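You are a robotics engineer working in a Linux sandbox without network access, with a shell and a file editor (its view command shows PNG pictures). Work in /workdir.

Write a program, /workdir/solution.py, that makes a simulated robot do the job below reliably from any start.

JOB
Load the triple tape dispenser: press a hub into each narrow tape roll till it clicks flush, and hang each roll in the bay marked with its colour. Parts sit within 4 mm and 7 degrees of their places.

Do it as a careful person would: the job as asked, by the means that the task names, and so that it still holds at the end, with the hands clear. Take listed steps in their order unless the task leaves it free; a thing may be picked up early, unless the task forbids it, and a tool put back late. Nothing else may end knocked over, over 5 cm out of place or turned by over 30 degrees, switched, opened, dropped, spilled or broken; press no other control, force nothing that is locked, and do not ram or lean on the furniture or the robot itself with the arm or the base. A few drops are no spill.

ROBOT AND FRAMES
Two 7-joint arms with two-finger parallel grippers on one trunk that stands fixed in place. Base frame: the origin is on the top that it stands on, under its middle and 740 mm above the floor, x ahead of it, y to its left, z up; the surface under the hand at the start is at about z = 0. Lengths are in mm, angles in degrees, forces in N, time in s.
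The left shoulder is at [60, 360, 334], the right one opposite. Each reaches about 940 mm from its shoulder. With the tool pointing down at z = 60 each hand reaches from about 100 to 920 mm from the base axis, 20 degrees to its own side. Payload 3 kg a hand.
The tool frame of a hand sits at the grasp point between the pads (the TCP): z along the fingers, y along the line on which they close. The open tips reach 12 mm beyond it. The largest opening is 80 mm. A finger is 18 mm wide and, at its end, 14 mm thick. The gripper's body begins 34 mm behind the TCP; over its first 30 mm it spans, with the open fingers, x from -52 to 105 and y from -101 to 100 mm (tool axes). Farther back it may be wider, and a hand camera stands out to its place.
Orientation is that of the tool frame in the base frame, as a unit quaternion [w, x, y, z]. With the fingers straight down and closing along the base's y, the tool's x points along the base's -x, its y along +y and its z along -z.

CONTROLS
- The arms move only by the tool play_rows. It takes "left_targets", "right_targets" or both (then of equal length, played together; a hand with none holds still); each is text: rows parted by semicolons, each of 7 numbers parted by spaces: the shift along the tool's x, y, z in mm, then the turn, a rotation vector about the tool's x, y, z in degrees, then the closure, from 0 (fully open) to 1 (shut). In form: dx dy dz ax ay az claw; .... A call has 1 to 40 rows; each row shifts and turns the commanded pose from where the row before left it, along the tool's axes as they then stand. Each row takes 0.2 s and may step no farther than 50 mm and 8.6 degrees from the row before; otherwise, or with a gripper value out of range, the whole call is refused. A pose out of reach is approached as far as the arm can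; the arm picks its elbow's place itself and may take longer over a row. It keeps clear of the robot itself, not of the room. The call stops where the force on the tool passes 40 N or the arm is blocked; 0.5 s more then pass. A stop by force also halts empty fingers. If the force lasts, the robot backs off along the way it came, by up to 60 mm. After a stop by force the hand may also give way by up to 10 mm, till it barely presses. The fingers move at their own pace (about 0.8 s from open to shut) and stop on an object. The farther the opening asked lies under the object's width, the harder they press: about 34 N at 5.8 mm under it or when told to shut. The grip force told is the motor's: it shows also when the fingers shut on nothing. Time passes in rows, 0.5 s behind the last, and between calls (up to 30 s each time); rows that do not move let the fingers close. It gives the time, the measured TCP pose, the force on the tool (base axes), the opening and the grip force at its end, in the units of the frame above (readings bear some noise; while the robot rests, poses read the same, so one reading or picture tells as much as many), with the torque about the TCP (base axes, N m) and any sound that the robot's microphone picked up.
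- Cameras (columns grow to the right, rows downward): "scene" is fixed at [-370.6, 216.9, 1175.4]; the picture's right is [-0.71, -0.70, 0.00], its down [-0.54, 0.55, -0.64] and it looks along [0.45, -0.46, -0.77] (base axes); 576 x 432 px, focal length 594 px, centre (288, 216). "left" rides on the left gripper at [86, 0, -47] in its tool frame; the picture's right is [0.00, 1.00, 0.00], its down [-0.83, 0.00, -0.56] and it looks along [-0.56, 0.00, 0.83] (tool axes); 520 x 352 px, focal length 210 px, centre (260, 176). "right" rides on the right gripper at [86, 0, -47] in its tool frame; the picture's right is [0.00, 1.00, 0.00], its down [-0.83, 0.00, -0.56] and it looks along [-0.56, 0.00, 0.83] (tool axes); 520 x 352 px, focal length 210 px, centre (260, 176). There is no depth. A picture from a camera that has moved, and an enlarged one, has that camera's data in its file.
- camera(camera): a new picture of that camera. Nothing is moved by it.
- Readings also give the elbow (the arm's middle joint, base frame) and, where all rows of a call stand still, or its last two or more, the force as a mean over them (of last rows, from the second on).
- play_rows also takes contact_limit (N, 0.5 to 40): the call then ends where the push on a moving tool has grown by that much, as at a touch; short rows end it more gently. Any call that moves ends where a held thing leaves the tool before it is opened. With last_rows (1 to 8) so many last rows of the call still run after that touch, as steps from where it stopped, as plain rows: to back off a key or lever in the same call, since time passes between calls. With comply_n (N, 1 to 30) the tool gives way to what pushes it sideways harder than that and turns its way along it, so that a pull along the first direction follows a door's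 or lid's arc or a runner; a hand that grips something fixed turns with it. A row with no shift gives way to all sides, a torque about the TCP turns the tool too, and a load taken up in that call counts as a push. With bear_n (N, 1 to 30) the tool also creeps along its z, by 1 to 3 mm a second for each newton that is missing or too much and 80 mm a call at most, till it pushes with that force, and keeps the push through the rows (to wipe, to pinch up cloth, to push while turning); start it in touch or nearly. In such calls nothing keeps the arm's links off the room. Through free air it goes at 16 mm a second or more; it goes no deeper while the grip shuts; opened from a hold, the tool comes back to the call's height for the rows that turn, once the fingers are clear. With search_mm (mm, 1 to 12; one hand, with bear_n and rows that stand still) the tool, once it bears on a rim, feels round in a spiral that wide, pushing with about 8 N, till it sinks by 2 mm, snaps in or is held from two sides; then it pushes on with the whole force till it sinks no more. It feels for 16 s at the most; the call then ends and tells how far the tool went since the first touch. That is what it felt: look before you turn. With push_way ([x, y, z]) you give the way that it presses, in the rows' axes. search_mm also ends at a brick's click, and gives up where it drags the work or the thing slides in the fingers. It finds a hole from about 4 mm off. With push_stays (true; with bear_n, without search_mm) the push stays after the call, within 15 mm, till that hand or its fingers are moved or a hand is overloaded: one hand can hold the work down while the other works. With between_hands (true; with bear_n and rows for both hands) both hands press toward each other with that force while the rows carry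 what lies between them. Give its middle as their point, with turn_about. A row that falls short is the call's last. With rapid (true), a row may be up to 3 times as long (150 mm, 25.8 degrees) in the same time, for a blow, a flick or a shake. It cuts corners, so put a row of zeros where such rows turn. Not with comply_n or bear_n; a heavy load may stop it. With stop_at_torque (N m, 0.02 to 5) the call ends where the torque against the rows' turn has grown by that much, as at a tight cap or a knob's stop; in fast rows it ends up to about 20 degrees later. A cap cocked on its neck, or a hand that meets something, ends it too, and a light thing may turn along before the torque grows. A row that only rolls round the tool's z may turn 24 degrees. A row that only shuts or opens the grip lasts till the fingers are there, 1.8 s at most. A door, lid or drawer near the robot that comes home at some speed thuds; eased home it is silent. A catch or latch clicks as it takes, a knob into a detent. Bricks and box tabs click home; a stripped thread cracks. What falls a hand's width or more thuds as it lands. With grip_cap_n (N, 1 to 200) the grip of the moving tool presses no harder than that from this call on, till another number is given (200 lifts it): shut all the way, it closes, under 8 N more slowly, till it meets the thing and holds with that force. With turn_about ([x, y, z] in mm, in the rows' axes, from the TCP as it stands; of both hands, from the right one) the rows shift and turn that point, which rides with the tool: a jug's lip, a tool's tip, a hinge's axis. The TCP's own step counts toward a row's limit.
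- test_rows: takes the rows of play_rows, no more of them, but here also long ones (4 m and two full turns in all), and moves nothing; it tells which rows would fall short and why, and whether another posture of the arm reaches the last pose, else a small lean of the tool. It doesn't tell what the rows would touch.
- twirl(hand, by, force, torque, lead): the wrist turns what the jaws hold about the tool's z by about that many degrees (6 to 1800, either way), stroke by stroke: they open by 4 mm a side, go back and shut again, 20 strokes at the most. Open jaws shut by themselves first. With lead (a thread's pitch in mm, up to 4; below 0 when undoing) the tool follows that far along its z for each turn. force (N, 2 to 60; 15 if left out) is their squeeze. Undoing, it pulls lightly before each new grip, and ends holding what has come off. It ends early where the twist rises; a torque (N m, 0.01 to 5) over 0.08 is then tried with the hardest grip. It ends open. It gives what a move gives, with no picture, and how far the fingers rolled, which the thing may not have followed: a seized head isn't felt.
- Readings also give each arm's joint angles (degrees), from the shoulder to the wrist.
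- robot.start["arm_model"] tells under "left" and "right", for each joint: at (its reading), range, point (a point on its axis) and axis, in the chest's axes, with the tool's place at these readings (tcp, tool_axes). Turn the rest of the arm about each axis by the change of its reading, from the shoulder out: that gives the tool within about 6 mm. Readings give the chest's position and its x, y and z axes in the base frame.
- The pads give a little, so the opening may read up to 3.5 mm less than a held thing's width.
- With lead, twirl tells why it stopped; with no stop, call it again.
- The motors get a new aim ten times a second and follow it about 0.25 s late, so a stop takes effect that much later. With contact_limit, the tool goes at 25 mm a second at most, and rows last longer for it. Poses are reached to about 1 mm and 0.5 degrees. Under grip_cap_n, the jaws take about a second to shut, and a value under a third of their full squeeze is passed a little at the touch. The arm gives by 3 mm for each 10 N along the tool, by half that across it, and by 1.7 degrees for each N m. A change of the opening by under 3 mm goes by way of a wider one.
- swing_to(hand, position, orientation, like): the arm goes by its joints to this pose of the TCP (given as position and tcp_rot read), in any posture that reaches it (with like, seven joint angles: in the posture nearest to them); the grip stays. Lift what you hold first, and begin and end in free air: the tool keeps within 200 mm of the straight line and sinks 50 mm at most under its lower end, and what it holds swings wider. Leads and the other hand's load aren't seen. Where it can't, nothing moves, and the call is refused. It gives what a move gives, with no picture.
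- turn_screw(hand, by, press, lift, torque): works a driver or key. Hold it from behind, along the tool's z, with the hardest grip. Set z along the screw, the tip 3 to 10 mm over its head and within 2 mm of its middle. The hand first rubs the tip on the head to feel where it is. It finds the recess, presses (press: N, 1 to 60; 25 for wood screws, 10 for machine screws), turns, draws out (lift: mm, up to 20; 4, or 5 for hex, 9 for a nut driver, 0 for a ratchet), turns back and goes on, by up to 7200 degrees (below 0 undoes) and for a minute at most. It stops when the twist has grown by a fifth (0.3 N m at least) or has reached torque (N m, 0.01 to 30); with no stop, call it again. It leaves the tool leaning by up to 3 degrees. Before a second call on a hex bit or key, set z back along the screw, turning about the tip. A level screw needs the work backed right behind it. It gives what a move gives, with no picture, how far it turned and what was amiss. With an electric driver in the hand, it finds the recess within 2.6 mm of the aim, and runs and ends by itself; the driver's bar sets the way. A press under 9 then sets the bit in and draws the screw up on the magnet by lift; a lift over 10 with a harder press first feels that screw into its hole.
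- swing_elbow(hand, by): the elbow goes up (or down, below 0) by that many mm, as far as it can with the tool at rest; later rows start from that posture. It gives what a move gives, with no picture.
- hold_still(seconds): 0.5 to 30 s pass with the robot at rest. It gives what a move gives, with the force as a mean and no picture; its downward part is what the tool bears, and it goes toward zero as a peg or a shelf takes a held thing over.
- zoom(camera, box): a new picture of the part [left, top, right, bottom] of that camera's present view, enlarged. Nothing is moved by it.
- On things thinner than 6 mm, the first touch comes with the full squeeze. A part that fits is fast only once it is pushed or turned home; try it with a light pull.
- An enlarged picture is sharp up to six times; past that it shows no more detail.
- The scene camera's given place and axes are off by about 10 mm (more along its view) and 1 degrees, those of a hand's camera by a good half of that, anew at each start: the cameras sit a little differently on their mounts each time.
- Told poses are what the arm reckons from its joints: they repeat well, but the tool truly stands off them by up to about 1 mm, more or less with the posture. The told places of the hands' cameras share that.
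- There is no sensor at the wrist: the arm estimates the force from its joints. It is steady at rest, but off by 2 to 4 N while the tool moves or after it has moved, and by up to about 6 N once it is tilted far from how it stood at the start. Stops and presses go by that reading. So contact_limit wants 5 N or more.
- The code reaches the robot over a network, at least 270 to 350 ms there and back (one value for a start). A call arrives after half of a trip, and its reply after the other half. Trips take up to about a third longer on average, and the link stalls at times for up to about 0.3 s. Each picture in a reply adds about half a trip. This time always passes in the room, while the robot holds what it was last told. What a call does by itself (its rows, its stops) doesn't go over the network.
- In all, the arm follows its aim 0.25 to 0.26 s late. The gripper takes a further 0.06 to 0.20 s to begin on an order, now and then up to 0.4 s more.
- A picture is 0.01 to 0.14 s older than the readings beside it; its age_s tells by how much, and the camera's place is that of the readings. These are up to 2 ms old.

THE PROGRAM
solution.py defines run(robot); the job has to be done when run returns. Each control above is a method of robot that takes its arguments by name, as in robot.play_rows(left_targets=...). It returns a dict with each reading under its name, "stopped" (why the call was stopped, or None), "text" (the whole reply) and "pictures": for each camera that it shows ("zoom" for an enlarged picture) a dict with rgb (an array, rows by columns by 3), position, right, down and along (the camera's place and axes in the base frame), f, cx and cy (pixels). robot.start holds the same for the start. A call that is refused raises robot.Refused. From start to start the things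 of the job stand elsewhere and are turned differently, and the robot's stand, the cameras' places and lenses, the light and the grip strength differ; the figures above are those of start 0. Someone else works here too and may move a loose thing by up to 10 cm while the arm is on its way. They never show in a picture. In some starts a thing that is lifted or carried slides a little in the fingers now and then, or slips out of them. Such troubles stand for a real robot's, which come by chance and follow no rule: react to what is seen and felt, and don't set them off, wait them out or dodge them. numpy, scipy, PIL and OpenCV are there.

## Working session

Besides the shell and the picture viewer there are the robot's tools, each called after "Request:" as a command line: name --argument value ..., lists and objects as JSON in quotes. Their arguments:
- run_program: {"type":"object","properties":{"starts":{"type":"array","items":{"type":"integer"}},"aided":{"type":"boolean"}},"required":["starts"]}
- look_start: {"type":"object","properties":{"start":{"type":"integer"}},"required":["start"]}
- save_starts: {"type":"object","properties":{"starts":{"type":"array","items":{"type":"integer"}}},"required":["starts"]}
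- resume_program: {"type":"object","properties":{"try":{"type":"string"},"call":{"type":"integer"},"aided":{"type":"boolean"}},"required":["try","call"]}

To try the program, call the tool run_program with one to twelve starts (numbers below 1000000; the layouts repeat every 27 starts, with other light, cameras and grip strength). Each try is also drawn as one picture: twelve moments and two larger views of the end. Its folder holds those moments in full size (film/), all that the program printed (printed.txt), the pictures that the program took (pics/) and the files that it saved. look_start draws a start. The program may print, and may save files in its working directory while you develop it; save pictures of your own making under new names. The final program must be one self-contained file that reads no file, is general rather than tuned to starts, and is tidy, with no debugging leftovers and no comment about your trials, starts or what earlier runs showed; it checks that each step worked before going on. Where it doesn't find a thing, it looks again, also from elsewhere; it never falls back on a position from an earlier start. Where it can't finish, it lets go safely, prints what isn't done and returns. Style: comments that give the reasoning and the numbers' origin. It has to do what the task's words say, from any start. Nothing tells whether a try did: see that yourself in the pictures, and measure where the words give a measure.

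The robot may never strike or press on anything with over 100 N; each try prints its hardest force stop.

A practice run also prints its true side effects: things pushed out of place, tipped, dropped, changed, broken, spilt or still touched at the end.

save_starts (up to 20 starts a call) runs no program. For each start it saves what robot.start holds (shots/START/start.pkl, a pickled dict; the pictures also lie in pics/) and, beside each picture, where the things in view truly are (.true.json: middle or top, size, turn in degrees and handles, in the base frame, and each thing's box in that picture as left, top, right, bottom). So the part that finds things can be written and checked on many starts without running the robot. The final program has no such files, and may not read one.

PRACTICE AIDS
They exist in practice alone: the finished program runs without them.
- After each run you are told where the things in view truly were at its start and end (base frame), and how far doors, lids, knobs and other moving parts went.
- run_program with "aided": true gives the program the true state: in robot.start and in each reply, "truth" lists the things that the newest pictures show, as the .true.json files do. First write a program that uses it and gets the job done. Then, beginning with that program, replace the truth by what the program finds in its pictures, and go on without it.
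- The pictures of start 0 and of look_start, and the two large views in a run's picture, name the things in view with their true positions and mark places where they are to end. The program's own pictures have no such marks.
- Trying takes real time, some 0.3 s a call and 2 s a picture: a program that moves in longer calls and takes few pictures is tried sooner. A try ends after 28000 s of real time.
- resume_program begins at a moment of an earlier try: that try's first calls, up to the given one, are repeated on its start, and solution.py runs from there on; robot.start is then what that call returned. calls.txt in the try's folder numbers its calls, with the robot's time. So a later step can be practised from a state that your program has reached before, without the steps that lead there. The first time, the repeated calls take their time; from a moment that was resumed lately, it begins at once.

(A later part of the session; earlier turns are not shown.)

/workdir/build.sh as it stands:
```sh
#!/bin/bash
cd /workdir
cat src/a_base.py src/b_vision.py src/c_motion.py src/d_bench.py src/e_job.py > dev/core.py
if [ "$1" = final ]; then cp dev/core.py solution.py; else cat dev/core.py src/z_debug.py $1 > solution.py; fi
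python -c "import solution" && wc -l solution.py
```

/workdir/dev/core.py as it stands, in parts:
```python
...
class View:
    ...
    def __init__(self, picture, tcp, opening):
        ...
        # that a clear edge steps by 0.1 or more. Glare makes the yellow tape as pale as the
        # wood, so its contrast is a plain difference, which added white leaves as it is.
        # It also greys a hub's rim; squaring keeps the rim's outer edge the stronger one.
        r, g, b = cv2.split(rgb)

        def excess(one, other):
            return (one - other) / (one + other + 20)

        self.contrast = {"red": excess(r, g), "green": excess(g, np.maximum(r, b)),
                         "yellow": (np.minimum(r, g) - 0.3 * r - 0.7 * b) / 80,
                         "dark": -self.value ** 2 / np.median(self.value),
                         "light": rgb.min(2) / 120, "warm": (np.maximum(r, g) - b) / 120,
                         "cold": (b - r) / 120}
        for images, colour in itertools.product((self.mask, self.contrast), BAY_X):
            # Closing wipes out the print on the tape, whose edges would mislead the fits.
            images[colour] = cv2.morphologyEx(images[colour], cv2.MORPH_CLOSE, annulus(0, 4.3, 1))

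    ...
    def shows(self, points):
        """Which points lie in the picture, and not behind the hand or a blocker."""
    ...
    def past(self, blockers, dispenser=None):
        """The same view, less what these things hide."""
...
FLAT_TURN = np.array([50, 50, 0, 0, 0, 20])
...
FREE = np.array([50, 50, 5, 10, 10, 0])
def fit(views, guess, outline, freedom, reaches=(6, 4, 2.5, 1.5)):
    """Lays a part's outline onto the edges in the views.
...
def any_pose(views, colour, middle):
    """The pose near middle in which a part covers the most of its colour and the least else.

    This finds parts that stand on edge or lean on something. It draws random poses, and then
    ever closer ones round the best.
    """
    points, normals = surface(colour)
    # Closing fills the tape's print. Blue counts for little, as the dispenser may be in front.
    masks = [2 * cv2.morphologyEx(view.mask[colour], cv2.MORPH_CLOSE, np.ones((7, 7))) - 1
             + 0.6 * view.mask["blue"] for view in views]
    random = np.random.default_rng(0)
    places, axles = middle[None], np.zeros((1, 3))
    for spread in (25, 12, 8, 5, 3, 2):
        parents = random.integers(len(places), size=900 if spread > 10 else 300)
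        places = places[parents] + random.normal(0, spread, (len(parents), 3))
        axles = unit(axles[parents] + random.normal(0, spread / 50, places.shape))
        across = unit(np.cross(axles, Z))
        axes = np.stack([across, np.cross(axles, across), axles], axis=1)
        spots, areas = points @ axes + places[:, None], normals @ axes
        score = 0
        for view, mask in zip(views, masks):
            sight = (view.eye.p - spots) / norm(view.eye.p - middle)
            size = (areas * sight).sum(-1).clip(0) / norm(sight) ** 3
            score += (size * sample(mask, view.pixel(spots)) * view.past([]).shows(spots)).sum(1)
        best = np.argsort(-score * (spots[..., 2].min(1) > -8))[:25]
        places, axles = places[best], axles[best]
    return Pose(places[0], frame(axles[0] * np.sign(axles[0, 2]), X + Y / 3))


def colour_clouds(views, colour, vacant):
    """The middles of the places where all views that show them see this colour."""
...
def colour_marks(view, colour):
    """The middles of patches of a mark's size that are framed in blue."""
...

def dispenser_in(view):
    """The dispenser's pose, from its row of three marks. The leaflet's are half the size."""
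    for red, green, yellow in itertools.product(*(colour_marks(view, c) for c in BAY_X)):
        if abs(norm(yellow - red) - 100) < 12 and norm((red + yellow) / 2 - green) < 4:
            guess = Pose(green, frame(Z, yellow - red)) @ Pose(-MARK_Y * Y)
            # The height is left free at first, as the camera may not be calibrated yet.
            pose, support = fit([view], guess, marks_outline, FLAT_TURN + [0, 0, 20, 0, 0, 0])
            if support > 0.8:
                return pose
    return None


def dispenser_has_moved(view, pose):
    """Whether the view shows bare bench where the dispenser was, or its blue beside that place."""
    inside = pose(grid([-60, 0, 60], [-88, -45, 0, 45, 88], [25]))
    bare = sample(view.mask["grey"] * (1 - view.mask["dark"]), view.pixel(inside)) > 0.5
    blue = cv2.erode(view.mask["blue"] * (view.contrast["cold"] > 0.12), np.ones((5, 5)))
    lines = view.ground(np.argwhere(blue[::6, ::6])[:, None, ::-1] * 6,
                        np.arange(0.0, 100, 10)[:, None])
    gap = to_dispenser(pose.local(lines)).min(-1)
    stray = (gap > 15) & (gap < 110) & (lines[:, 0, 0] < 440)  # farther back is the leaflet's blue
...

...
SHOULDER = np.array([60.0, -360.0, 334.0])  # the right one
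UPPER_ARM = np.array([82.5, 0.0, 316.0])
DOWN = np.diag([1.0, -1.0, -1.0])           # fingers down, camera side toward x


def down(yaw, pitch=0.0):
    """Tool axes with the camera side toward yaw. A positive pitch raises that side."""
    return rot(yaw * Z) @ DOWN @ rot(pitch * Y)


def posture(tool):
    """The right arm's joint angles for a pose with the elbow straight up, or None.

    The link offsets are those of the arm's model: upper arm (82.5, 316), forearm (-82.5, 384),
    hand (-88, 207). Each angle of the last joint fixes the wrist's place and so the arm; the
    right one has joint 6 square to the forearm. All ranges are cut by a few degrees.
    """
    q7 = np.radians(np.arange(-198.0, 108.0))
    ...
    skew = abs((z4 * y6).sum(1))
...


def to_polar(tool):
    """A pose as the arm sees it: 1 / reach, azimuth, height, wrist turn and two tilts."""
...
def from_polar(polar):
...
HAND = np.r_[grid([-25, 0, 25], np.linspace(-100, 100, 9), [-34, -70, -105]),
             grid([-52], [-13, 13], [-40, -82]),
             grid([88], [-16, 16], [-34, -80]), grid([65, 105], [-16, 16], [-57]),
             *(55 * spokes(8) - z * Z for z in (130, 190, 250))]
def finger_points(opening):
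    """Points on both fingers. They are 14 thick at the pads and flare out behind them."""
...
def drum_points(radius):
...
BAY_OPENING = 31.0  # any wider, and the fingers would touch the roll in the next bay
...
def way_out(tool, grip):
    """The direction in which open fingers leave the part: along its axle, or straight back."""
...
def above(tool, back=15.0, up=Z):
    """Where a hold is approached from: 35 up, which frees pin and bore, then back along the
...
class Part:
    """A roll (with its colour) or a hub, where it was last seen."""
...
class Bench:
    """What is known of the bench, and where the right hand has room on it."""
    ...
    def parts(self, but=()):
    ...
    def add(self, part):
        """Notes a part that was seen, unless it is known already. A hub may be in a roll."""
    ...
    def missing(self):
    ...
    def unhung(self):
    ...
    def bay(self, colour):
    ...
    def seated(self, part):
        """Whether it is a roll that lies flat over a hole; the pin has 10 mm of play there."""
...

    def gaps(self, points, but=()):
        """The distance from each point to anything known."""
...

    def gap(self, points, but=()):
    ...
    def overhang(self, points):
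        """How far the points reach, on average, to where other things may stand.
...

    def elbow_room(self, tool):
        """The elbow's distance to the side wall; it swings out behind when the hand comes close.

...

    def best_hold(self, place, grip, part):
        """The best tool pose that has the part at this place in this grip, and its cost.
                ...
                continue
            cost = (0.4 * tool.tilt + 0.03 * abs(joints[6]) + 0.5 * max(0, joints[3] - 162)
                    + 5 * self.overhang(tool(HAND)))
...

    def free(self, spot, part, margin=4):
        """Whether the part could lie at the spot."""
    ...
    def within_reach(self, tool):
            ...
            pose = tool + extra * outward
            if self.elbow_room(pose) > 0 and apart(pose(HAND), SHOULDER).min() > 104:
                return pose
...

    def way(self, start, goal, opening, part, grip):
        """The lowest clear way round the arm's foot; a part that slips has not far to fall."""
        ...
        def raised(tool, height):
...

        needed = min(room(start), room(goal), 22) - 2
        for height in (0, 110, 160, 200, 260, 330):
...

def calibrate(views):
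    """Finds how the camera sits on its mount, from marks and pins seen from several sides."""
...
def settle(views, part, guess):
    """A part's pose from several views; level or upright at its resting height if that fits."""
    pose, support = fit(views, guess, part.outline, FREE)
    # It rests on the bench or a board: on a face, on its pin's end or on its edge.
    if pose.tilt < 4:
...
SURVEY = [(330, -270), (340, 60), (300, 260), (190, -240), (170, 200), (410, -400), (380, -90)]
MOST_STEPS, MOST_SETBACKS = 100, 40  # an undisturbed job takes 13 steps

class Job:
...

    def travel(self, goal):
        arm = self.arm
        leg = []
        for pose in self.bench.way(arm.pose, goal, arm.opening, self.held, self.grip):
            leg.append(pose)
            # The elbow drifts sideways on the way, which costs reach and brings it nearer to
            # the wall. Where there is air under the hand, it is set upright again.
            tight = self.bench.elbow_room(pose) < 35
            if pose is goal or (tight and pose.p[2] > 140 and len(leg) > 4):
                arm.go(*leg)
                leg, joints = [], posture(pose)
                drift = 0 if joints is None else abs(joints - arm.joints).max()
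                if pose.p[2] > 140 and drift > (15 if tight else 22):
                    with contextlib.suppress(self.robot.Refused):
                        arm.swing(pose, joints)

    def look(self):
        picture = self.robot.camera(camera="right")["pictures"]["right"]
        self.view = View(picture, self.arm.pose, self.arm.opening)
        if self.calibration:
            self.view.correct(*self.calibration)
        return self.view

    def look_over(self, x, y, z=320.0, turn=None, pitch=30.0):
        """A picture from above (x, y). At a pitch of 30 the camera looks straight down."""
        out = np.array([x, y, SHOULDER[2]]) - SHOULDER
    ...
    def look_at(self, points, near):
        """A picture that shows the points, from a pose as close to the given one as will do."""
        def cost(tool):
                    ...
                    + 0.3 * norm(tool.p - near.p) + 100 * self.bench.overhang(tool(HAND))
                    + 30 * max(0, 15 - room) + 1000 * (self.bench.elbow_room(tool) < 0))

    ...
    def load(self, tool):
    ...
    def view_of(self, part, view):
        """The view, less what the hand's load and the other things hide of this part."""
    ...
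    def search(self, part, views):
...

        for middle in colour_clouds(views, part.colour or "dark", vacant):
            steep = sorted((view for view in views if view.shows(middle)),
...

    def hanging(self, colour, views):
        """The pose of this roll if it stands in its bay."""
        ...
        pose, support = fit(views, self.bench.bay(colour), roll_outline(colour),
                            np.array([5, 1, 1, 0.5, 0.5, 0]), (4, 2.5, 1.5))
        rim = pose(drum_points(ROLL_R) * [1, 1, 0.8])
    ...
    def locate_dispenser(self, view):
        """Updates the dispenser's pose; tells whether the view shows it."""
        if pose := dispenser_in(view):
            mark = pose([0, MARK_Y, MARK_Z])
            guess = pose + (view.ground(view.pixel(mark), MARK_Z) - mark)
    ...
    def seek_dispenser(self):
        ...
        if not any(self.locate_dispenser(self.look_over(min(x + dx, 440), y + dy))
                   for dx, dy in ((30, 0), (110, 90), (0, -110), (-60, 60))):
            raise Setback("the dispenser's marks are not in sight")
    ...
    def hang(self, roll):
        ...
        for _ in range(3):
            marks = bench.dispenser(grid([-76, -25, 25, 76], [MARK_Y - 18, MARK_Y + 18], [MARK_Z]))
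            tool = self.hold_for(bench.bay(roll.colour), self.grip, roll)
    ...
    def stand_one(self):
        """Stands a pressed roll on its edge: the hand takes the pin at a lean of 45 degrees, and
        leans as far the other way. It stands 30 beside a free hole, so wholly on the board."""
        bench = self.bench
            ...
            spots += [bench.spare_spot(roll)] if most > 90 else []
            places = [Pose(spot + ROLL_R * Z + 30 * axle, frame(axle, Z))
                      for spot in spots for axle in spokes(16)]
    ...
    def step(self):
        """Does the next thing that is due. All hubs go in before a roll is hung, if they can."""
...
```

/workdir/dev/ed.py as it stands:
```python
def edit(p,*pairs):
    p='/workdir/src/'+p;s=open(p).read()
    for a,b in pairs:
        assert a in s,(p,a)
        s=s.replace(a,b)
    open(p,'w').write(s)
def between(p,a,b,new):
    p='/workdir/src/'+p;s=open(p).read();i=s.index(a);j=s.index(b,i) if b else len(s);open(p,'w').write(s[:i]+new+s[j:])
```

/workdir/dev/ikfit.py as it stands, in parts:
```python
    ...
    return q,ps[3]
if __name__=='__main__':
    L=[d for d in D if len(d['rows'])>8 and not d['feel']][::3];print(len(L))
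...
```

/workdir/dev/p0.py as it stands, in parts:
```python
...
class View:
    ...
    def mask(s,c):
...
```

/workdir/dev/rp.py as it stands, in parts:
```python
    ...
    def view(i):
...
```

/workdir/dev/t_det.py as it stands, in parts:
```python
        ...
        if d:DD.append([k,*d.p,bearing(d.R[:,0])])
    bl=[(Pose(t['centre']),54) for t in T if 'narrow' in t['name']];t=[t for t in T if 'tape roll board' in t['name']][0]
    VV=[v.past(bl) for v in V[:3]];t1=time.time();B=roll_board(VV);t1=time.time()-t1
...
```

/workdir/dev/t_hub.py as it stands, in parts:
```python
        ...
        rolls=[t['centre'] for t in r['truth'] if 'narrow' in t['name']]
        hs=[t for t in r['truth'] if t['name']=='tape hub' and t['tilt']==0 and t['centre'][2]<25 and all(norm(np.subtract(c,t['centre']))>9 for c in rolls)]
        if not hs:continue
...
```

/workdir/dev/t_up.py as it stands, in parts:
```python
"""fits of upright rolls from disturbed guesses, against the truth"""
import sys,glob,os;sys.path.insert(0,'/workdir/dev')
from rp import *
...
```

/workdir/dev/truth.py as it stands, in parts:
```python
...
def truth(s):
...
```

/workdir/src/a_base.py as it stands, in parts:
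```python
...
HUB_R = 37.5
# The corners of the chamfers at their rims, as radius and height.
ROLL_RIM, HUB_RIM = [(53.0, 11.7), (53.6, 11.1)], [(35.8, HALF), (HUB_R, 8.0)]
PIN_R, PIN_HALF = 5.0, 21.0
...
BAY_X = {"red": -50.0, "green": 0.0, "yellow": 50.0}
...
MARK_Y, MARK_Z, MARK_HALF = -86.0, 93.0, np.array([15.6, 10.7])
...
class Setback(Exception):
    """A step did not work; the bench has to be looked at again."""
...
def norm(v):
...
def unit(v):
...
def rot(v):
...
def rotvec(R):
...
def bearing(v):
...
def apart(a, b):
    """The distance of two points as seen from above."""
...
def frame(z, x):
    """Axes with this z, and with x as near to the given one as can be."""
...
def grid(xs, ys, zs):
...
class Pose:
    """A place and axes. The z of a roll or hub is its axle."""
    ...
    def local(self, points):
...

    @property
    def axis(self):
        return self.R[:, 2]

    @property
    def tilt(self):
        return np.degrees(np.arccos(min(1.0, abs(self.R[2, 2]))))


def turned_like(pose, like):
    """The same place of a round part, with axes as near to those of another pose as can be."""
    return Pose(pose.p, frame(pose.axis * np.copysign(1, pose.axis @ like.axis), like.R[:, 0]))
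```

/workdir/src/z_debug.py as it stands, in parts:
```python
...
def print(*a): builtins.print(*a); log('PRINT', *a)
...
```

View /tmp/a.png

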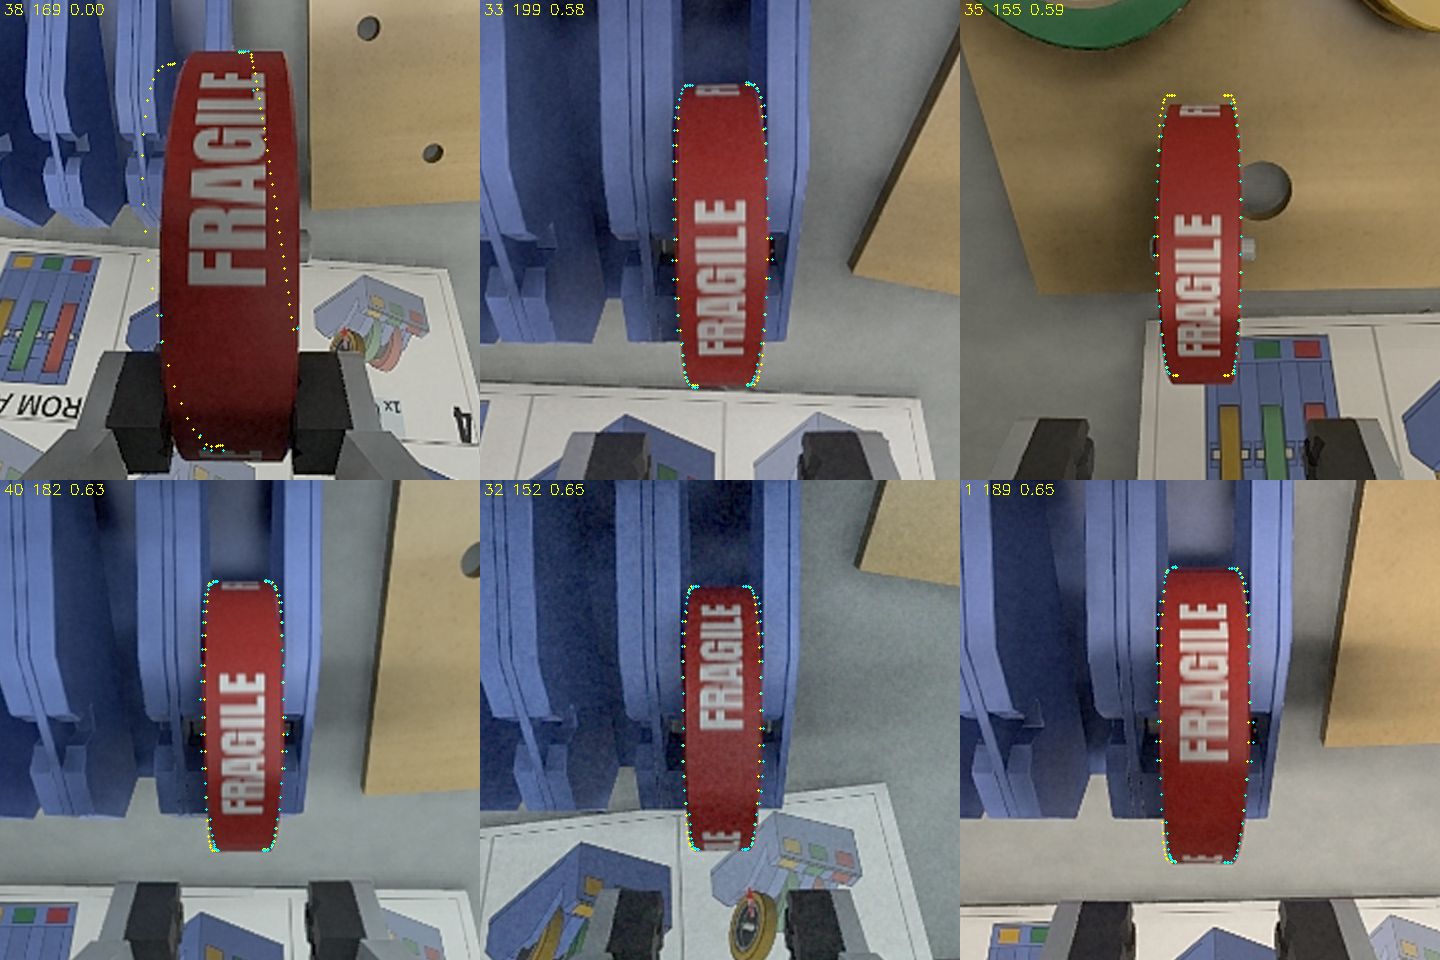

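```bash
cd /workdir/dev && python - <<'EOF'
from ed import *
edit('a_base.py',('[(53.0, 11.7), (53.6, 11.1)]','[(53.2, 11.7), (53.8, 11.1)]'),
('# The corners of the chamfers at their rims, as radius and height.','# Where the corners of the chamfers at their rims appear, as radius and height.'))
edit('b_vision.py',('self.contrast = {"red": excess(r, g), "green"','self.contrast = {"red": excess(r, g).clip(0), "green"'),
('''    # Closing fills the tape's print. Blue counts for little, as the dispenser may be in front.
    masks = [2 * cv2.morphologyEx(view.mask[colour], cv2.MORPH_CLOSE, np.ones((7, 7))) - 1
             + 0.6 * view.mask["blue"] for view in views]
''','''    # Blue counts for little, as the dispenser may be in front.
    masks = [2 * view.mask[colour] - 1 + 0.6 * view.mask["blue"] for view in views]
'''))
between('b_vision.py','def dispenser_in(','def dispenser_has_moved','''def dispenser_in(view):
    """The dispenser's pose, from two or three of its marks. The leaflet's are half the size."""
    marks = [(x, mark) for colour, x in BAY_X.items() for mark in colour_marks(view, colour)]
    for (x, one), (next_x, other) in itertools.combinations(marks, 2):
        if next_x > x and abs(norm(other - one) / (next_x - x) - 1) < 0.12:
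            guess = Pose(one, frame(Z, other - one)) @ Pose([-x, -MARK_Y, 0])
            # The height is left free at first, as the camera may not be calibrated yet.
            pose, support = fit([view], guess, marks_outline, FLAT_TURN + [0, 0, 20, 0, 0, 0])
            if support > 0.8 and abs(pose.p[2]) < 25:
                return pose
    return None


''')
edit('c_motion.py',('''UPPER_ARM = np.array([82.5, 0.0, 316.0])
DOWN = np.diag([1.0, -1.0, -1.0])           # fingers down, camera side toward x
''','''DOWN = np.diag([1.0, -1.0, -1.0])           # fingers down, camera side toward x
# From the arm's model: each joint's axis and the link behind it, and the ranges less 3 degrees.
LINKS = [(Z, 0 * Z), (Y, 0 * Z), (Z, 82.5 * X + 316 * Z), (Y, 384 * Z - 82.5 * X),
         (Z, 0 * Z), (Y, -88 * X), (Z, 207 * Z)]
LOWEST = np.array([-161, -96, -161, 9, -161, -30, -206])
HIGHEST = np.array([161, 96, 161, 171, 161, 176, 116])
'''),
('''def posture(tool):''','''def chain(joints):
    """The frames of the right arm's joints and of its tool: 3 is the elbow, 4 the wrist."""
    frames = [Pose(SHOULDER)]
    for angle, (axis, link) in zip(joints, LINKS):
        frames.append(frames[-1] @ Pose(R=rot(angle * axis)) @ Pose(link))
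    return frames


def follow(joints, tool):
    """The joint angles after a short straight move, for which the arm turns its joints least."""
    for share in (0.5, 1, 1):
        *frames, end = chain(joints)
        axes = np.array([joint.R @ axis for joint, (axis, _) in zip(frames, LINKS)])
        speeds = np.c_[np.radians(np.cross(axes, end.p - [joint.p for joint in frames])), axes]
        miss = np.r_[tool.p - end.p, rotvec(tool.R @ end.R.T)]
        joints = joints + share * miss @ np.linalg.pinv(speeds)
    return joints


def swivel(joints):
    """How far the elbow has swung from upright, about the line from shoulder to wrist."""
    elbow, wrist = (joint.p - SHOULDER for joint in chain(joints)[3:5])
    return abs(bearing(elbow @ frame(wrist, Z)))


def posture(tool):'''),
('''    The link offsets are those of the arm's model: upper arm (82.5, 316), forearm (-82.5, 384),
    hand (-88, 207). Each angle of the last joint fixes the wrist's place and so the arm; the
    right one has joint 6 square to the forearm. All ranges are cut by a few degrees.
''','''    Each angle of the last joint fixes the wrist's place and so the arm; the right one has
    joint 6 square to the forearm. The ranges leave room for the elbow's drift.
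'''))
between('d_bench.py','    @property\n    def wall','    def gaps','''    @property
    def wall(self):
        """The side wall's y at its nearest.

        The work place ends 610 or more to the right of the dispenser and 335 of the roll board,
        and the robot's stand needs the room up to -550.
        """
        clues = [thing.p[1] - room for thing, room in ((self.dispenser, 610), (self.board, 335))
                 if thing]
        return min(max(clues, default=0), -550)

''')
between('d_bench.py','    def elbow_room','    def best_hold','''    def elbow_room(self, joints):
        """The distance of the elbow's housing, which reaches 125, to the side wall."""
        return -np.inf if joints is None else chain(joints)[3].p[1] - 125 - self.wall

    def foresee(self, joints, poses):
        """How many of the poses the arm will follow at ease, and how many clear of the wall."""
        least = min(self.elbow_room(joints) - 1, 0)
        easy = len(poses)
        for count, pose in enumerate(poses):
            joints = follow(joints, pose)
            room = self.elbow_room(joints)
            if room < 15 or swivel(joints) > 25 or (joints.clip(LOWEST, HIGHEST) != joints).any():
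                easy = min(easy, count)
            if room < least:
                return easy, count
        return easy, len(poses)

''')
between('d_bench.py','            cost = (0.4 * tool.tilt','    def free','''            cost = (0.4 * tool.tilt + 0.1 * abs(joints[4]) + 0.03 * abs(joints[6])
                    + 0.5 * max(0, joints[3] - 162) + 5 * self.overhang(tool(HAND)))
            if cost > best[0]:
                continue
            poses = [tool, above(tool)] + ([above(tool, up=out)] if out[2] < 0.9 else [])
            elbow = min(self.elbow_room(posture(pose)) for pose in poses)
            if elbow < 10:
                continue
            room = min(self.room(pose, grip.opening, part) for pose in poses)
            cost += 0.12 * max(0, 18 - room) ** 2 + max(0, 45 - elbow)
            if room > 3 and cost < best[0]:
                best = (cost, tool)
        return best

''')
edit('d_bench.py',('if self.elbow_room(pose) > 0 and apart(pose(HAND), SHOULDER).min() > 104:','if self.elbow_room(posture(pose)) > 30 and apart(pose(HAND), SHOULDER).min() > 104:'),
('def way(self, start, goal, opening, part, grip):','def way(self, start, goal, opening, part, grip, lowest=0):'))
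between('d_bench.py','        needed = min(room(start)','def calibrate','''        def through(corners):
            poses = []
            for one, other in zip(corners, corners[1:]):
                a, b = to_polar(one), to_polar(other)
                n = int(np.ceil(max(norm(other.p - one.p) / 32, abs(b - a)[3:].max() / 7) - 0.2))
                poses += [from_polar(a + (b - a) * (i + 1) / n) for i in range(n)]
            return poses[:-1]

        needed = min(room(start), room(goal), 22) - 2
        for height in (z for z in (0, 110, 160, 200, 260, 330) if z >= lowest):
            poses = through([start, raised(start, height), raised(goal, height), goal])
            poses = through([start, *map(self.within_reach, poses), goal])
            if all(room(pose) > needed for pose in poses):
                break
        return [*poses, goal]


''')
between('e_job.py','    def travel(','    def look(self)','''    def travel(self, goal):
        """Goes to the goal. The elbow drifts sideways on the way, which costs reach and may bring
        it to the wall; before it does, it is set upright where there is air under the hand."""
        arm, bench = self.arm, self.bench
        trip = (arm.pose, goal, arm.opening, self.held, self.grip)
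        poses = bench.way(*trip)
        if bench.foresee(arm.joints, poses)[0] < len(poses):
            poses = bench.way(*trip, lowest=SWING_Z)
        upright = False
        while poses:
            count, clear = bench.foresee(arm.joints, poses)
            if count < len(poses):
                halts = [i for i, pose in enumerate([arm.pose, *poses])
                         if pose.p[2] > SWING_Z and (i or not upright)] or [len(poses)]
                count = max((i for i in halts if i <= count), default=halts[0])
            if count > clear:
                raise Setback("the elbow would touch the wall")
            if count:
                arm.go(*poses[:count])
            poses, upright = poses[count:], True
            if poses and (joints := posture(arm.pose)) is not None:
                with contextlib.suppress(self.robot.Refused):
                    arm.swing(arm.pose, joints)

''')
edit('e_job.py',('''MOST_STEPS, MOST''','''SWING_Z = 150.0  # the hand may sink while the arm changes its posture
MOST_STEPS, MOST'''),
('''                    + 30 * max(0, 15 - room) + 1000 * (self.bench.elbow_room(tool) < 0))''','''                    + 30 * max(0, 15 - room) + 1000 * (self.bench.elbow_room(posture(tool)) < 30))'''),
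('''        if pose := dispenser_in(view):
''','''        view = view.past(self.load(view.tool))
        if pose := dispenser_in(view):
'''),
('((30, 0), (110, 90), (0, -110), (-60, 60))','((30, 0), (110, 110), (0, -130), (-60, 130))'),
('grid([-76, -25, 25, 76], [MARK_Y - 18, MARK_Y + 18], [MARK_Z]))','grid(range(-75, 76, 25), [MARK_Y - 18, MARK_Y + 18], [MARK_Z]))'),
('np.array([5, 1, 1, 0.5, 0.5, 0])','np.array([0.5, 0.5, 2, 0.3, 0.3, 0])'),
('It stands 30 beside','It stands 38 beside'),('ROLL_R * Z + 30 * axle','ROLL_R * Z + 38 * axle'))
between('e_job.py','        for middle in colour_clouds','    def hanging','''        best = (None, 0.42)
        for middle in colour_clouds(views, part.colour or "dark", vacant):
            steep = sorted((view for view in views if view.shows(middle)),
                           key=lambda view: -unit(view.eye.p - middle)[2])[:3]
            steep = [self.view_of(part, view) for view in steep]
            pose, support = settle(steep, part, any_pose(steep, part.colour or "dark", middle))
            if support > best[1] and self.bench.gap(pose(drum_points(part.radius)), [part]) > -45:
                best = (pose, support)
        return best[0]

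''')
edit('d_bench.py',('''    pose, support = fit(views, guess, part.outline, FREE)
    # It rests''','''    pose, support = fit(views, guess, part.outline, FREE, (10, 6, 4, 2.5, 1.5))
    # It rests'''))
EOF
cd .. && ./build.sh && cat > dev/t_plan.py <<'EOF'
"""runs the step logic and the travel logic on true layouts with a simulated arm"""
import sys,time,re;sys.path.insert(0,'/workdir/dev')
from truth import *
from core import *
import core
np.set_printoptions(precision=0,suppress=True,linewidth=200)
def layout(s):
    T=truth(s)
    for f in glob.glob('/workdir/runs/02*/rec.pkl') if s in (4,10,11,23) else []:
        if int(f.split('start')[-1].split('/')[0])%27==s:
            for n,k,r in pickle.load(open(f,'rb'))[:28]:
                for t in r.get('truth') or []:
                    if not any(u['name']==t['name'] and np.linalg.norm(np.subtract(u['centre'],t['centre']))<5 for u in T):T.append(t)
            break
    return T
def mk(s):
    b=Bench();L=None
    for t in layout(s):
        P=Pose(t['centre'],rot(t['yaw']*Z));n=t['name']
        if 'disp' in n:b.dispenser=P+-46*Z
        elif 'narrow' in n:b.add(Part(P,n.split()[1]))
        elif n=='tape hub':b.hubs.append(Part(P))
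        elif n=='tape roll board':b.board=P+-6*Z
        elif 'loading leaflet' in n:L=P+-133*Z
    return b,L
def real(b,L,pts):
    l=L.local(pts)
    leaf=np.maximum.reduce([abs(l[:,0])-210,(-96+0.5*l[:,2]-l[:,1])*0.89,l[:,2]-265]).min()
    y=pts[:,1]-b.dispenser.p[1];rol=np.maximum.reduce([349-y,abs(pts[:,0]-275)-110,pts[:,2]-41]).min()
    return min(leaf,rol)
class FakeArm:
    def __init__(s,j):
        s.j=j;s.pose=Pose([340,j.bench.dispenser.p[1]+60,320],down(bearing(np.array([280,j.bench.dispenser.p[1]+420]))+180,30));s.joints=posture(s.pose);s.opening=80
        s.sw=0;s.gap=(99,'');s.elbow=99;s.lim=0;s.dev=0
    def check(s,p,strict):
        j=s.j;pts=p(HAND)
        if strict:
            pts=np.r_[pts,p(finger_points(s.opening))]
            if j.held:pts=np.r_[pts,(p@j.grip.pose)(drum_points(j.held.radius))]
        s.gap=min(s.gap,(min(real(j.bench,j.L,pts),j.bench.gap(pts,[j.held]) if strict else 99),f'{len(j.o)}{strict}'))
    def go(s,*poses,step=40,strict='w'):
        for p in poses:
            s.joints=follow(s.joints,p);s.pose=p;s.check(p,strict);s.elbow=min(s.elbow,s.j.bench.elbow_room(s.joints));s.lim=max(s.lim,abs(s.joints.clip(LOWEST-3,HIGHEST+3)-s.joints).max())
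    def swing(s,pose,q):
        s.sw+=1
        for t in np.linspace(0,1,7):p=chain(s.joints+(q-s.joints)*t)[-1];s.check(p,'s');s.dev=max(s.dev,norm(p.p-pose.p))
        s.joints=q
    def jaws(s,o):s.opening=o
VIEW=None
class Fake(Job):
    def __init__(s,b,L):
        global VIEW
        s.bench=b;s.L=L;s.held=s.grip=None;s.o=[];s.arm=FakeArm(s);s.robot=type('R',(),{'Refused':KeyError})
        if VIEW is None:
            import rp;VIEW=rp.load('020_start0')[1](156)
        s.view=VIEW
    def look(s):return s.view
    def take(s,part,grip):
        c,t=s.bench.best_hold(part.pose,grip,part);a=s.arm;a.jaws(grip.opening);s.look_at(part.pose(drum_points(part.radius+8)),above(t,100))
        s.travel(above(t,up=way_out(t,grip)));a.go(t+30*way_out(t,grip),t,t+30*Z,above(t),strict='');a.jaws(grip.width);s.held,s.grip=part,grip;s.c=c;s.t=t.tilt
    def put(s,place,k='c'):
        c,t=s.bench.best_hold(place,s.grip,s.held if k!='p' else s.roll);a=s.arm
        if k=='p':s.look_at(place(drum_points(62)),above(t,120))
        if k=='h':s.look_at(s.bench.dispenser(grid(range(-75,76,25),[MARK_Y-18,MARK_Y+18],[MARK_Z])),above(t,115))
        s.travel(above(t) if k!='h' else t+110*Z);out=way_out(t,s.grip);a.go(t+30*Z,t,t+30*out,above(t,up=out),strict='');s.held.pose=t@s.grip.pose
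        if k=='c':k='s' if place.tilt>45 else 'c' if s.bench.seated(s.held) else 'A'
        if k=='s' and place.p[2]<60:k='B'
        s.o.append(f'{k}{(s.held.colour or "h")[0]}{s.t:.0f}'+(f'({s.c:.0f},{c:.0f})' if max(c,s.c)>35 else ''));s.held=s.grip=None
    def press(s,hub,roll,grip):
        s.take(hub,grip);s.roll=roll;s.put(roll.pose,'p');s.bench.hubs.remove(hub);s.bench.filled.add(roll.colour);s.bench.pressed.add(roll.colour)
    def hang(s,roll):s.grip=s.grip._replace(opening=BAY_OPENING);s.put(s.bench.bay(roll.colour),'h')
def play(b,L,name):
    j=Fake(b,L);t0=time.time();a=j.arm
    try:
        while b.unhung() and len(j.o)<20:j.step()
    except Setback as e:j.o.append(str(e))
    print(name,f'{time.time()-t0:.0f}s sw{a.sw} dev{a.dev:.0f} gap{a.gap[0]:.0f}@{a.gap[1]} elbow{a.elbow:.0f} lim{a.lim:.0f}',*j.o,flush=True)
if __name__=='__main__':
  for s in map(int,sys.argv[1:]) if sys.argv[1:] else range(27):
    b,L=mk(s)
    if not b.board or b.missing():print(s,'incomplete',[p.name for p in b.missing()],b.board is None);continue
    play(b,L,s)
EOF
export OMP_NUM_THREADS=1 OPENBLAS_NUM_THREADS=1; (timeout 560 python dev/t_plan.py $(seq 0 2 26) > /tmp/p0.txt 2>&1 &) ; timeout 560 python dev/t_plan.py $(seq 1 2 26) > /tmp/p1.txt 2>&1; sleep 40; cat /tmp/p0.txt /tmp/p1.txt | sort -n
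```

```text
1666 solution.py
0 21s sw3 dev19 gap16@3s elbow99 lim0 cg0 cr0 cy30 ph30 ph0 ph30 sr45 hr0 sg45 hg0 sy45 hy0
1 21s sw2 dev13 gap20@7w elbow99 lim0 cy30 cg20 cr0 ph0 ph20 ph30 sr45 hr0 sg45 hg0 sy45 hy0
2 2s sw0 dev0 gap23@0w elbow18 lim0 cr0 the elbow would touch the wall
3 7s sw0 dev0 gap10@2w elbow29 lim0 cr0 cg30 cy45 ph0 the elbow would touch the wall
4 16s sw3 dev114 gap-0@9w elbow99 lim0 cg0 cr0 cy30 ph0 ph0 ph30 sr45 hr0 sg45 hg0 sy45 hy0
5 17s sw4 dev26 gap19@4w elbow22 lim0 cg30 cr0 ph0 ph30 ph10 sr45 hr0 sg45 hg0 sy45 hy10
6 17s sw10 dev53 gap11@3 elbow21 lim0 cg30 cr0 ph10 ph30 ph30 sr45 hr10 sg45 hg10 sy45 hy10
7 18s sw3 dev94 gap-0@4s elbow99 lim0 cr0 cg0 cy30 ph0 ph0 ph30 sr45 hr0 sg45 hg0 sy45 hy0
8 20s sw5 dev80 gap-11@8s elbow20 lim0 cr0 cy0 cg30 ph0 ph20 ph0 sr45 hr0 sg45 hg10 sy45 hy0
9 18s sw5 dev27 gap-1@11w elbow99 lim0 cr0 cy45 cg0 ph10 ph10 ph45 sr45 hr0 sg45 hg0 sy45 hy0
10 19s sw5 dev71 gap15@7w elbow99 lim0 cr0 cg0 cy30 ph0 ph0 ph20 sr45 hr0 sg45 hg0 sy45 hy0
11 18s sw5 dev27 gap7@4w elbow99 lim0 cr0 cg0 cy30 ph0 ph0 ph20 sr45 hr0 sg45 hg0 sy45 hy0
12 17s sw2 dev137 gap-1@4s elbow82 lim0 cg20 cr0 ph0 ph20 ph30 sr45 hr0 sg45 hg0 sy45 hy0
13 18s sw6 dev109 gap-39@5s elbow99 lim0 cy30 cg10 cr0 ph0 ph20 Ah33 ph30 sr45 hr0 sg45 hg0 sy45 hy0
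14 19s sw8 dev776 gap-71@5s elbow-91 lim731 cg30 cr0 cy30 ph0 ph20 ph20 sr45(42,30) hr0 sg45 hg0 sy45 hy0
15 18s sw3 dev11 gap14@8w elbow99 lim0 cy10 cr0 cg0 ph10 ph0 ph30 sr45 hr0 sg45 hg0 sy45 hy0
16 18s sw3 dev19 gap15@8w elbow99 lim0 cr0 cg0 ph0 ph0 ph20 sr45 hr0 sg45 hg0 sy45 hy0
17 18s sw4 dev29 gap-2@9w elbow99 lim0 cr0 cg0 cy30 ph0 ph10 ph45 sr45 hr0 sg45 hg0 sy45 hy0
18 11s sw0 dev0 gap15@2w elbow12 lim0 cr0 cy20 cg30 ph0 ph30 the elbow would touch the wall
19 19s sw3 dev33 gap-3@8w elbow22 lim0 cr0 cg45 ph0 ph20 ph0 sr45 hr0 sg45 hg0 sy45 hy0
20 20s sw8 dev60 gap22@1w elbow15 lim0 cy10 cg30 ph0 ph30 ph10 sr45 hr0 sg45 hg0 sy45 hy0
21 19s sw1 dev15 gap19@3 elbow99 lim0 cg0 cr0 cy30 ph20 ph0 ph30 sr45 hr0 sg45 hg0 sy45 hy0
22 17s sw2 dev92 gap20@7w elbow99 lim1 cy10 cg0 ph0 ph10 ph30 sr45 hr0 sg45 hg0 sy45 hy0
23 incomplete ['the yellow roll'] False
24 17s sw3 dev16 gap22@10w elbow99 lim0 cr0 cg0 ph0 ph0 ph30 sr45 hr0 sg45 hg0 sy45 hy0
25 13s sw1 dev7 gap16@3w elbow3 lim0 cg45 cr0 ph0 ph30 ph0 sr45 hr0 the elbow would touch the wall
26 19s sw6 dev28 gap16@7w elbow19 lim0 cy0 cr0 cg45 ph0 ph30 ph10 sr45 hr0 sg45 hg0 sy45 hy0
```

```bash
cd /workdir && export OMP_NUM_THREADS=1 OPENBLAS_NUM_THREADS=1; cat > /tmp/d.py <<'EOF'
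import sys;sys.path.insert(0,'dev')
from t_plan import *
last=[]
_f=Bench.foresee
def f(s,j,P):r=_f(s,j,P);last[:]=[s,j,P,r];return r
Bench.foresee=f
for s in map(int,sys.argv[1:]):
    play(*mk(s),s);b,q,P,r=last;print(r,len(P),b.wall,q,chain(q)[-1].p)
    for p in P[:r[1]+2]:
        q=follow(q,p);print('  ',p.p,round(p.tilt),q,round(swivel(q)),round(b.elbow_room(q)),posture(p))
EOF
(python /tmp/d.py 2 3 > /tmp/p0.txt &); python /tmp/d.py 18 25; cat /tmp/p0.txt
```

```text
18 10s sw0 dev0 gap15@2w elbow12 lim0 cr0 cy20 cg30 ph0 ph30 the elbow would touch the wall
(0, 0) 27 -576.0 [ 71.9 -15.5 -70.  168.7 -21.5  49.9  15.3] [ 267.9 -326.2   91.5]
   [ 267.9 -326.1  125.7] 30 [ 62.5 -26.5 -61.9 168.2 -26.9  60.6  20.5] 23 -37 [  9.3 -14.8   0.  169.5  -0.6  55.4   0. ]
   [ 267.9 -326.1  160. ] 30 [ 57.7 -34.7 -55.9 167.3 -27.3  69.9  22.8] 29 -66 [  9.3 -22.2   0.  168.7  -0.6  63.5   0. ]
25 13s sw1 dev7 gap16@3w elbow3 lim0 cg45 cr0 ph0 ph30 ph0 sr45 hr0 the elbow would touch the wall
(1, 1) 18 -567.0 [-51.9  20.4  70.8 156.1 -24.   67.   15.5] [ 265.8 -275.9   90.1]
   [ 265.8 -275.9  125.1] 45 [-72.2  12.6  94.  157.1 -15.4  70.7   8.5] 13 47 [ 24.9  -1.3   0.  157.5  -3.9  68.7  -2. ]
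   [ 265.8 -275.9  160. ] 45 [-87.   20.9 108.6 156.4 -19.1  79.   13.3] 20 -2 [ 25.2  -7.6   0.  157.2  -3.4  75.3  -3. ]
   [ 273.2 -277.5  160. ] 39 [-92.   26.6 113.6 159.1 -26.8  76.5  13.6] 24 -32 [ 26.  -12.1   0.  160.5  -6.3  69.9  -6. ]
2 2s sw0 dev0 gap23@0w elbow18 lim0 cr0 the elbow would touch the wall
(1, 2) 18 -578.0 [ 49.7  -4.1 -53.5 170.8  -7.6  21.8   9.9] [ 337.4 -362.5   74.8]
   [ 347.4 -362.6  103.2] 10 [ 44.  -12.6 -51.1 169.2 -19.5  30.4  18.2] 10 34 [ -0.8  -8.6  -0.  169.7   1.4  28.9   4. ]
   [ 347.4 -362.6  131.6] 10 [ 39.2 -20.9 -47.5 168.8 -24.5  38.6  22. ] 15 8 [ -0.8 -15.5  -0.  169.7   1.4  35.8   4. ]
   [ 337.4 -362.5  160. ] 10 [ 34.9 -30.  -43.5 169.6 -27.2  47.   24.4] 20 -14 [ -0.8 -23.7  -0.  170.8   1.4  42.9   4. ]
   [ 340.3 -358.8  160. ] 10 [ 34.9 -29.2 -43.  169.4 -25.1  46.1  29.2] 20 -11 [ -0.4 -23.2  -0.  170.4   3.2  42.7   9. ]
3 8s sw0 dev0 gap10@2w elbow29 lim0 cr0 cg30 cy45 ph0 the elbow would touch the wall
(1, 1) 30 -580.0 [ 72.9  -5.6 -56.9 170.1 -19.8  13.8  15.4] [ 354.2 -241.8   91.5]
   [ 363.8 -238.1  119.6] 0 [ 66.8 -13.5 -53.  168.1 -28.8  22.7  21.5] 11 46 [ 21.8  -9.3   0.  169.3  -0.2  20.    2. ]
   [ 354.5 -241.8  147.7] 0 [ 60.7 -23.5 -48.2 169.2 -34.4  31.7  25.2] 17 -1 [ 21.8 -17.7   0.  170.9  -0.2  26.8   2. ]
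   [ 354.5 -241.8  175.8] 0 [ 58.6 -30.5 -45.  168.4 -34.4  39.5  25.7] 22 -30 [ 21.8 -23.9   0.  170.2  -0.2  33.7   2. ]
```

```bash
cd /workdir/dev && python - <<'EOF'
from ed import *
between('c_motion.py','def swivel(','def posture(','')
edit('c_motion.py',('''# From the arm's model: each joint's axis and the link behind it, and the ranges less 3 degrees.''','''# From the arm's model: each joint's axis and the link behind it.'''),
('''LOWEST = np.array([-161, -96, -161, 9, -161, -30, -206])
HIGHEST = np.array([161, 96, 161, 171, 161, 176, 116])''','''# Where the arm is at ease: within the joints' ranges, and with the elbow about upright (joint 3).
LOWEST = np.array([-161, -96, -30, 9, -161, -30, -206])
HIGHEST = np.array([161, 96, 30, 172, 161, 176, 116])'''))
edit('d_bench.py',('room < 15 or swivel(joints) > 25 or','room < 15 or'))
EOF
cd .. && ./build.sh; cat > dev/plans.sh <<'EOF'
export OMP_NUM_THREADS=1 OPENBLAS_NUM_THREADS=1; cd /workdir
timeout 560 python dev/t_plan.py $(seq 0 2 26) > /tmp/p0.txt 2>&1 &
timeout 560 python dev/t_plan.py $(seq 1 2 26) > /tmp/p1.txt 2>&1; wait; cat /tmp/p0.txt /tmp/p1.txt | sort -n | sed 's/ [cps][rgyh][0-9]*\b\( \|$\)/\1/g; s/ [cps][rgyh][0-9]*\( \|$\)/\1/g; s/ h[rgy][01]*\b//g'
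EOF
bash dev/plans.sh
```

```text
1661 solution.py
0 19s sw10 dev8 gap17@9w elbow99 lim0 ph30
1 19s sw10 dev6 gap20@7w elbow99 lim0 ph0
2 20s sw9 dev6 gap10@10w elbow33 lim0 ph20
3 21s sw12 dev6 gap-23@4w elbow16 lim0 ph0
4 19s sw10 dev7 gap-0@9w elbow99 lim0 ph0
5 18s sw6 dev5 gap19@4w elbow23 lim0 ph30
6 15s sw10 dev6 gap11@3 elbow34 lim0 ph30
7 16s sw8 dev8 gap-0@9w elbow99 lim1 ph0
8 20s sw11 dev5 gap17@7w elbow16 lim4 ph0
9 19s sw13 dev9 gap-1@11w elbow99 lim3 ph10
10 20s sw10 dev7 gap15@7w elbow99 lim4 ph0
11 18s sw4 dev5 gap7@4w elbow99 lim4 ph0
12 18s sw13 dev8 gap23@1w elbow99 lim0 ph20
13 20s sw17 dev6 gap7@5w elbow99 lim2 ph0 Ah33
14 21s sw15 dev6 gap20@3w elbow90 lim0 ph0 sr45(42,30)
15 20s sw10 dev4 gap14@8w elbow99 lim0 ph10
16 19s sw10 dev8 gap15@8w elbow99 lim0 ph0
17 19s sw13 dev8 gap-2@9w elbow99 lim7 ph0
18 21s sw7 dev6 gap14@5w elbow22 lim0 ph0
19 20s sw5 dev4 gap9@6w elbow39 lim0 ph20
20 19s sw8 dev5 gap22@1w elbow16 lim0 ph30
21 19s sw10 dev4 gap19@3 elbow99 lim0 ph20
22 19s sw12 dev6 gap20@7w elbow99 lim3 ph10
23 incomplete ['the yellow roll'] False
24 17s sw9 dev6 gap22@10w elbow99 lim6 ph0
25 19s sw10 dev6 gap10@10w elbow22 lim0 ph30
26 19s sw10 dev5 gap12@11w elbow27 lim6 ph0
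```

```bash
cd /workdir && export OMP_NUM_THREADS=1 OPENBLAS_NUM_THREADS=1; cat > /tmp/d.py <<'EOF'
import sys;sys.path.insert(0,'dev')
from t_plan import *
_t=Fake.travel
def t(s,goal):
    a=s.arm;a.gap=(99,'');a.lim=0;a.T=[];st=a.pose;_t(s,goal)
    if a.gap[0]<3 or a.lim>3:
        print('travel',len(s.o),s.held and s.held.name,st.p,round(st.tilt),'->',goal.p,round(goal.tilt),a.gap,round(a.lim),[(p.colour,p.pose.p) for p in s.bench.parts() if apart(p.pose.p,st.p)<120])
        for x in a.T[:9]:print('    ',*x)
Fake.travel=t
_c=FakeArm.check
def c(s,p,strict):
    g=s.gap;s.gap=(99,'');_c(s,p,strict)
    if strict=='w':s.T.append((p.p,round(p.tilt),s.joints,round(s.gap[0]),posture(p) is not None))
    s.gap=min(g,s.gap)
FakeArm.check=c
for s in map(int,sys.argv[1:]):play(*mk(s),s)
EOF
(python /tmp/d.py 3 > /tmp/p0.txt &); python /tmp/d.py 17; sleep 3; cat /tmp/p0.txt
```

```text
travel 4 None [ 350.5 -523.8   91.5] 0 -> [351.   20.2 175.6] 10 (np.float64(62.12928653717151), '4w') 6 [('red', array([ 350.5, -523.8,   24. ]))]
     [ 350.5 -523.8  125.8] 0 [  4.2 -11.9 -39.  167.6 -19.5  22.8  13.9] 69 True
     [ 350.5 -523.8  160. ] 0 [  1.1 -20.5 -36.3 167.  -23.1  31.8  16.5] 99 True
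     [ 368.8 -501.3  160.9] 1 [-26.  -16.3   1.7 166.3   0.9  30.5  -0.2] 97 True
     [ 385.5 -477.   161.8] 1 [-22.9 -15.1   3.6 164.8   1.8  31.5  -1. ] 88 True
     [ 400.5 -450.9  162.8] 2 [-20.  -14.    5.6 163.3   2.5  32.5  -1.7] 86 True
     [ 413.6 -423.1  163.7] 2 [-17.2 -12.8   7.7 161.6   3.1  33.5  -2.3] 67 True
     [ 424.6 -393.8  164.6] 3 [-14.5 -11.6   9.9 160.    3.5  34.5  -2.8] 62 True
     [ 433.5 -363.1  165.5] 4 [-11.9 -10.4  12.1 158.2   3.7  35.6  -3.2] 67 True
     [ 440.  -331.1  166.4] 4 [ -9.4  -9.2  14.4 156.4   3.8  36.6  -3.4] 73 True
travel 9 None [ 306.8 -673.7   76.6] 45 -> [ 260.  -626.9  252.3] 0 (np.float64(-2.1322061698286916), '9w') 0 [('green', array([ 260. , -626.9,   66. ]))]
     [ 306.8 -673.7  108.3] 45 [ -31.3   24.7  -19.1  123.     3.    78.4 -188.8] 16 True
     [ 306.8 -673.7  140. ] 45 [ -30.8   20.8  -19.7  123.     1.8   82.1 -188.2] 16 True
     [ 306.8 -673.7  171.6] 45 [ -30.4   17.2  -20.2  122.6    0.8   86.  -187.6] 16 True
     [ 306.8 -673.7  203.3] 45 [ -30.1   13.8  -20.6  121.7   -0.2   90.  -187. ] 16 True
     [ 306.8 -673.7  235. ] 45 [ -29.8   10.8  -20.8  120.4   -1.    94.2 -186.5] 16 True
     [ 306.8 -673.7  266.7] 45 [ -29.6    8.2  -20.9  118.6   -1.7   98.4 -186.1] 16 True
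     [ 306.8 -673.7  298.3] 45 [ -29.4    6.   -21.   116.4   -2.3  102.8 -185.8] 16 True
     [ 306.8 -673.7  330. ] 45 [ -29.3    4.2  -21.   113.8   -2.8  107.1 -185.6] 16 True
     [ 305.3 -672.3  330. ] 44 [ -30.2    3.2  -22.   114.7    0.7  106.2 -180.8] 7 True
17 19s sw13 dev8 gap24@11w elbow99 lim1 cr0 cg0 cy30 ph0 ph10 ph45 sr45 hr0 sg45 hg0 sy45 hy0
travel 4 a hub [151.9 241.4  88.1] 35 -> [ 304.9 -330.   177.1] 35 (np.float64(-23.38876595724747), '4w') 0 [(None, array([151., 250.,  21.]))]
     [151.9 241.4 118.4] 35 [  84.2   27.1    3.9  119.   102.3    3.4 -110.2] 11 True
     [155.5 265.2 133.5] 35 [ 83.4  27.5   4.7 117.8  87.6   3.  -95.7] -5 False
     [159.5 290.9 148.6] 35 [ 86.3  28.2   0.9 115.8  74.5   4.9 -82. ] -23 True
     [156.3 270.5 163.7] 35 [ 86.2  23.8   1.2 120.3  75.4   4.7 -82.8] -8 True
     [153.4 251.3 178.8] 35 [ 86.6  19.5   1.  124.6  75.3   4.7 -82.4] 5 True
     [151.9 241.4 209.1] 35 [ 89.4  14.1  -2.4 128.8  66.5   6.1 -73.3] 11 True
     [151.9 241.4 239.3] 35 [ 92.6  10.1  -6.7 130.7  55.5   8.1 -62.8] 11 True
     [151.9 241.4 269.5] 35 [ 95.    6.4 -10.4 131.7  45.1  10.5 -53.2] 11 True
     [151.9 241.4 299.8] 35 [ 96.2   2.9 -12.8 131.9  35.7  13.3 -45. ] 11 True
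3 20s sw12 dev6 gap8@11w elbow16 lim0 cr0 cg30 cy45 ph0 ph35 ph20 sr45 hr0 sg45 hg0 sy45 hy0
```

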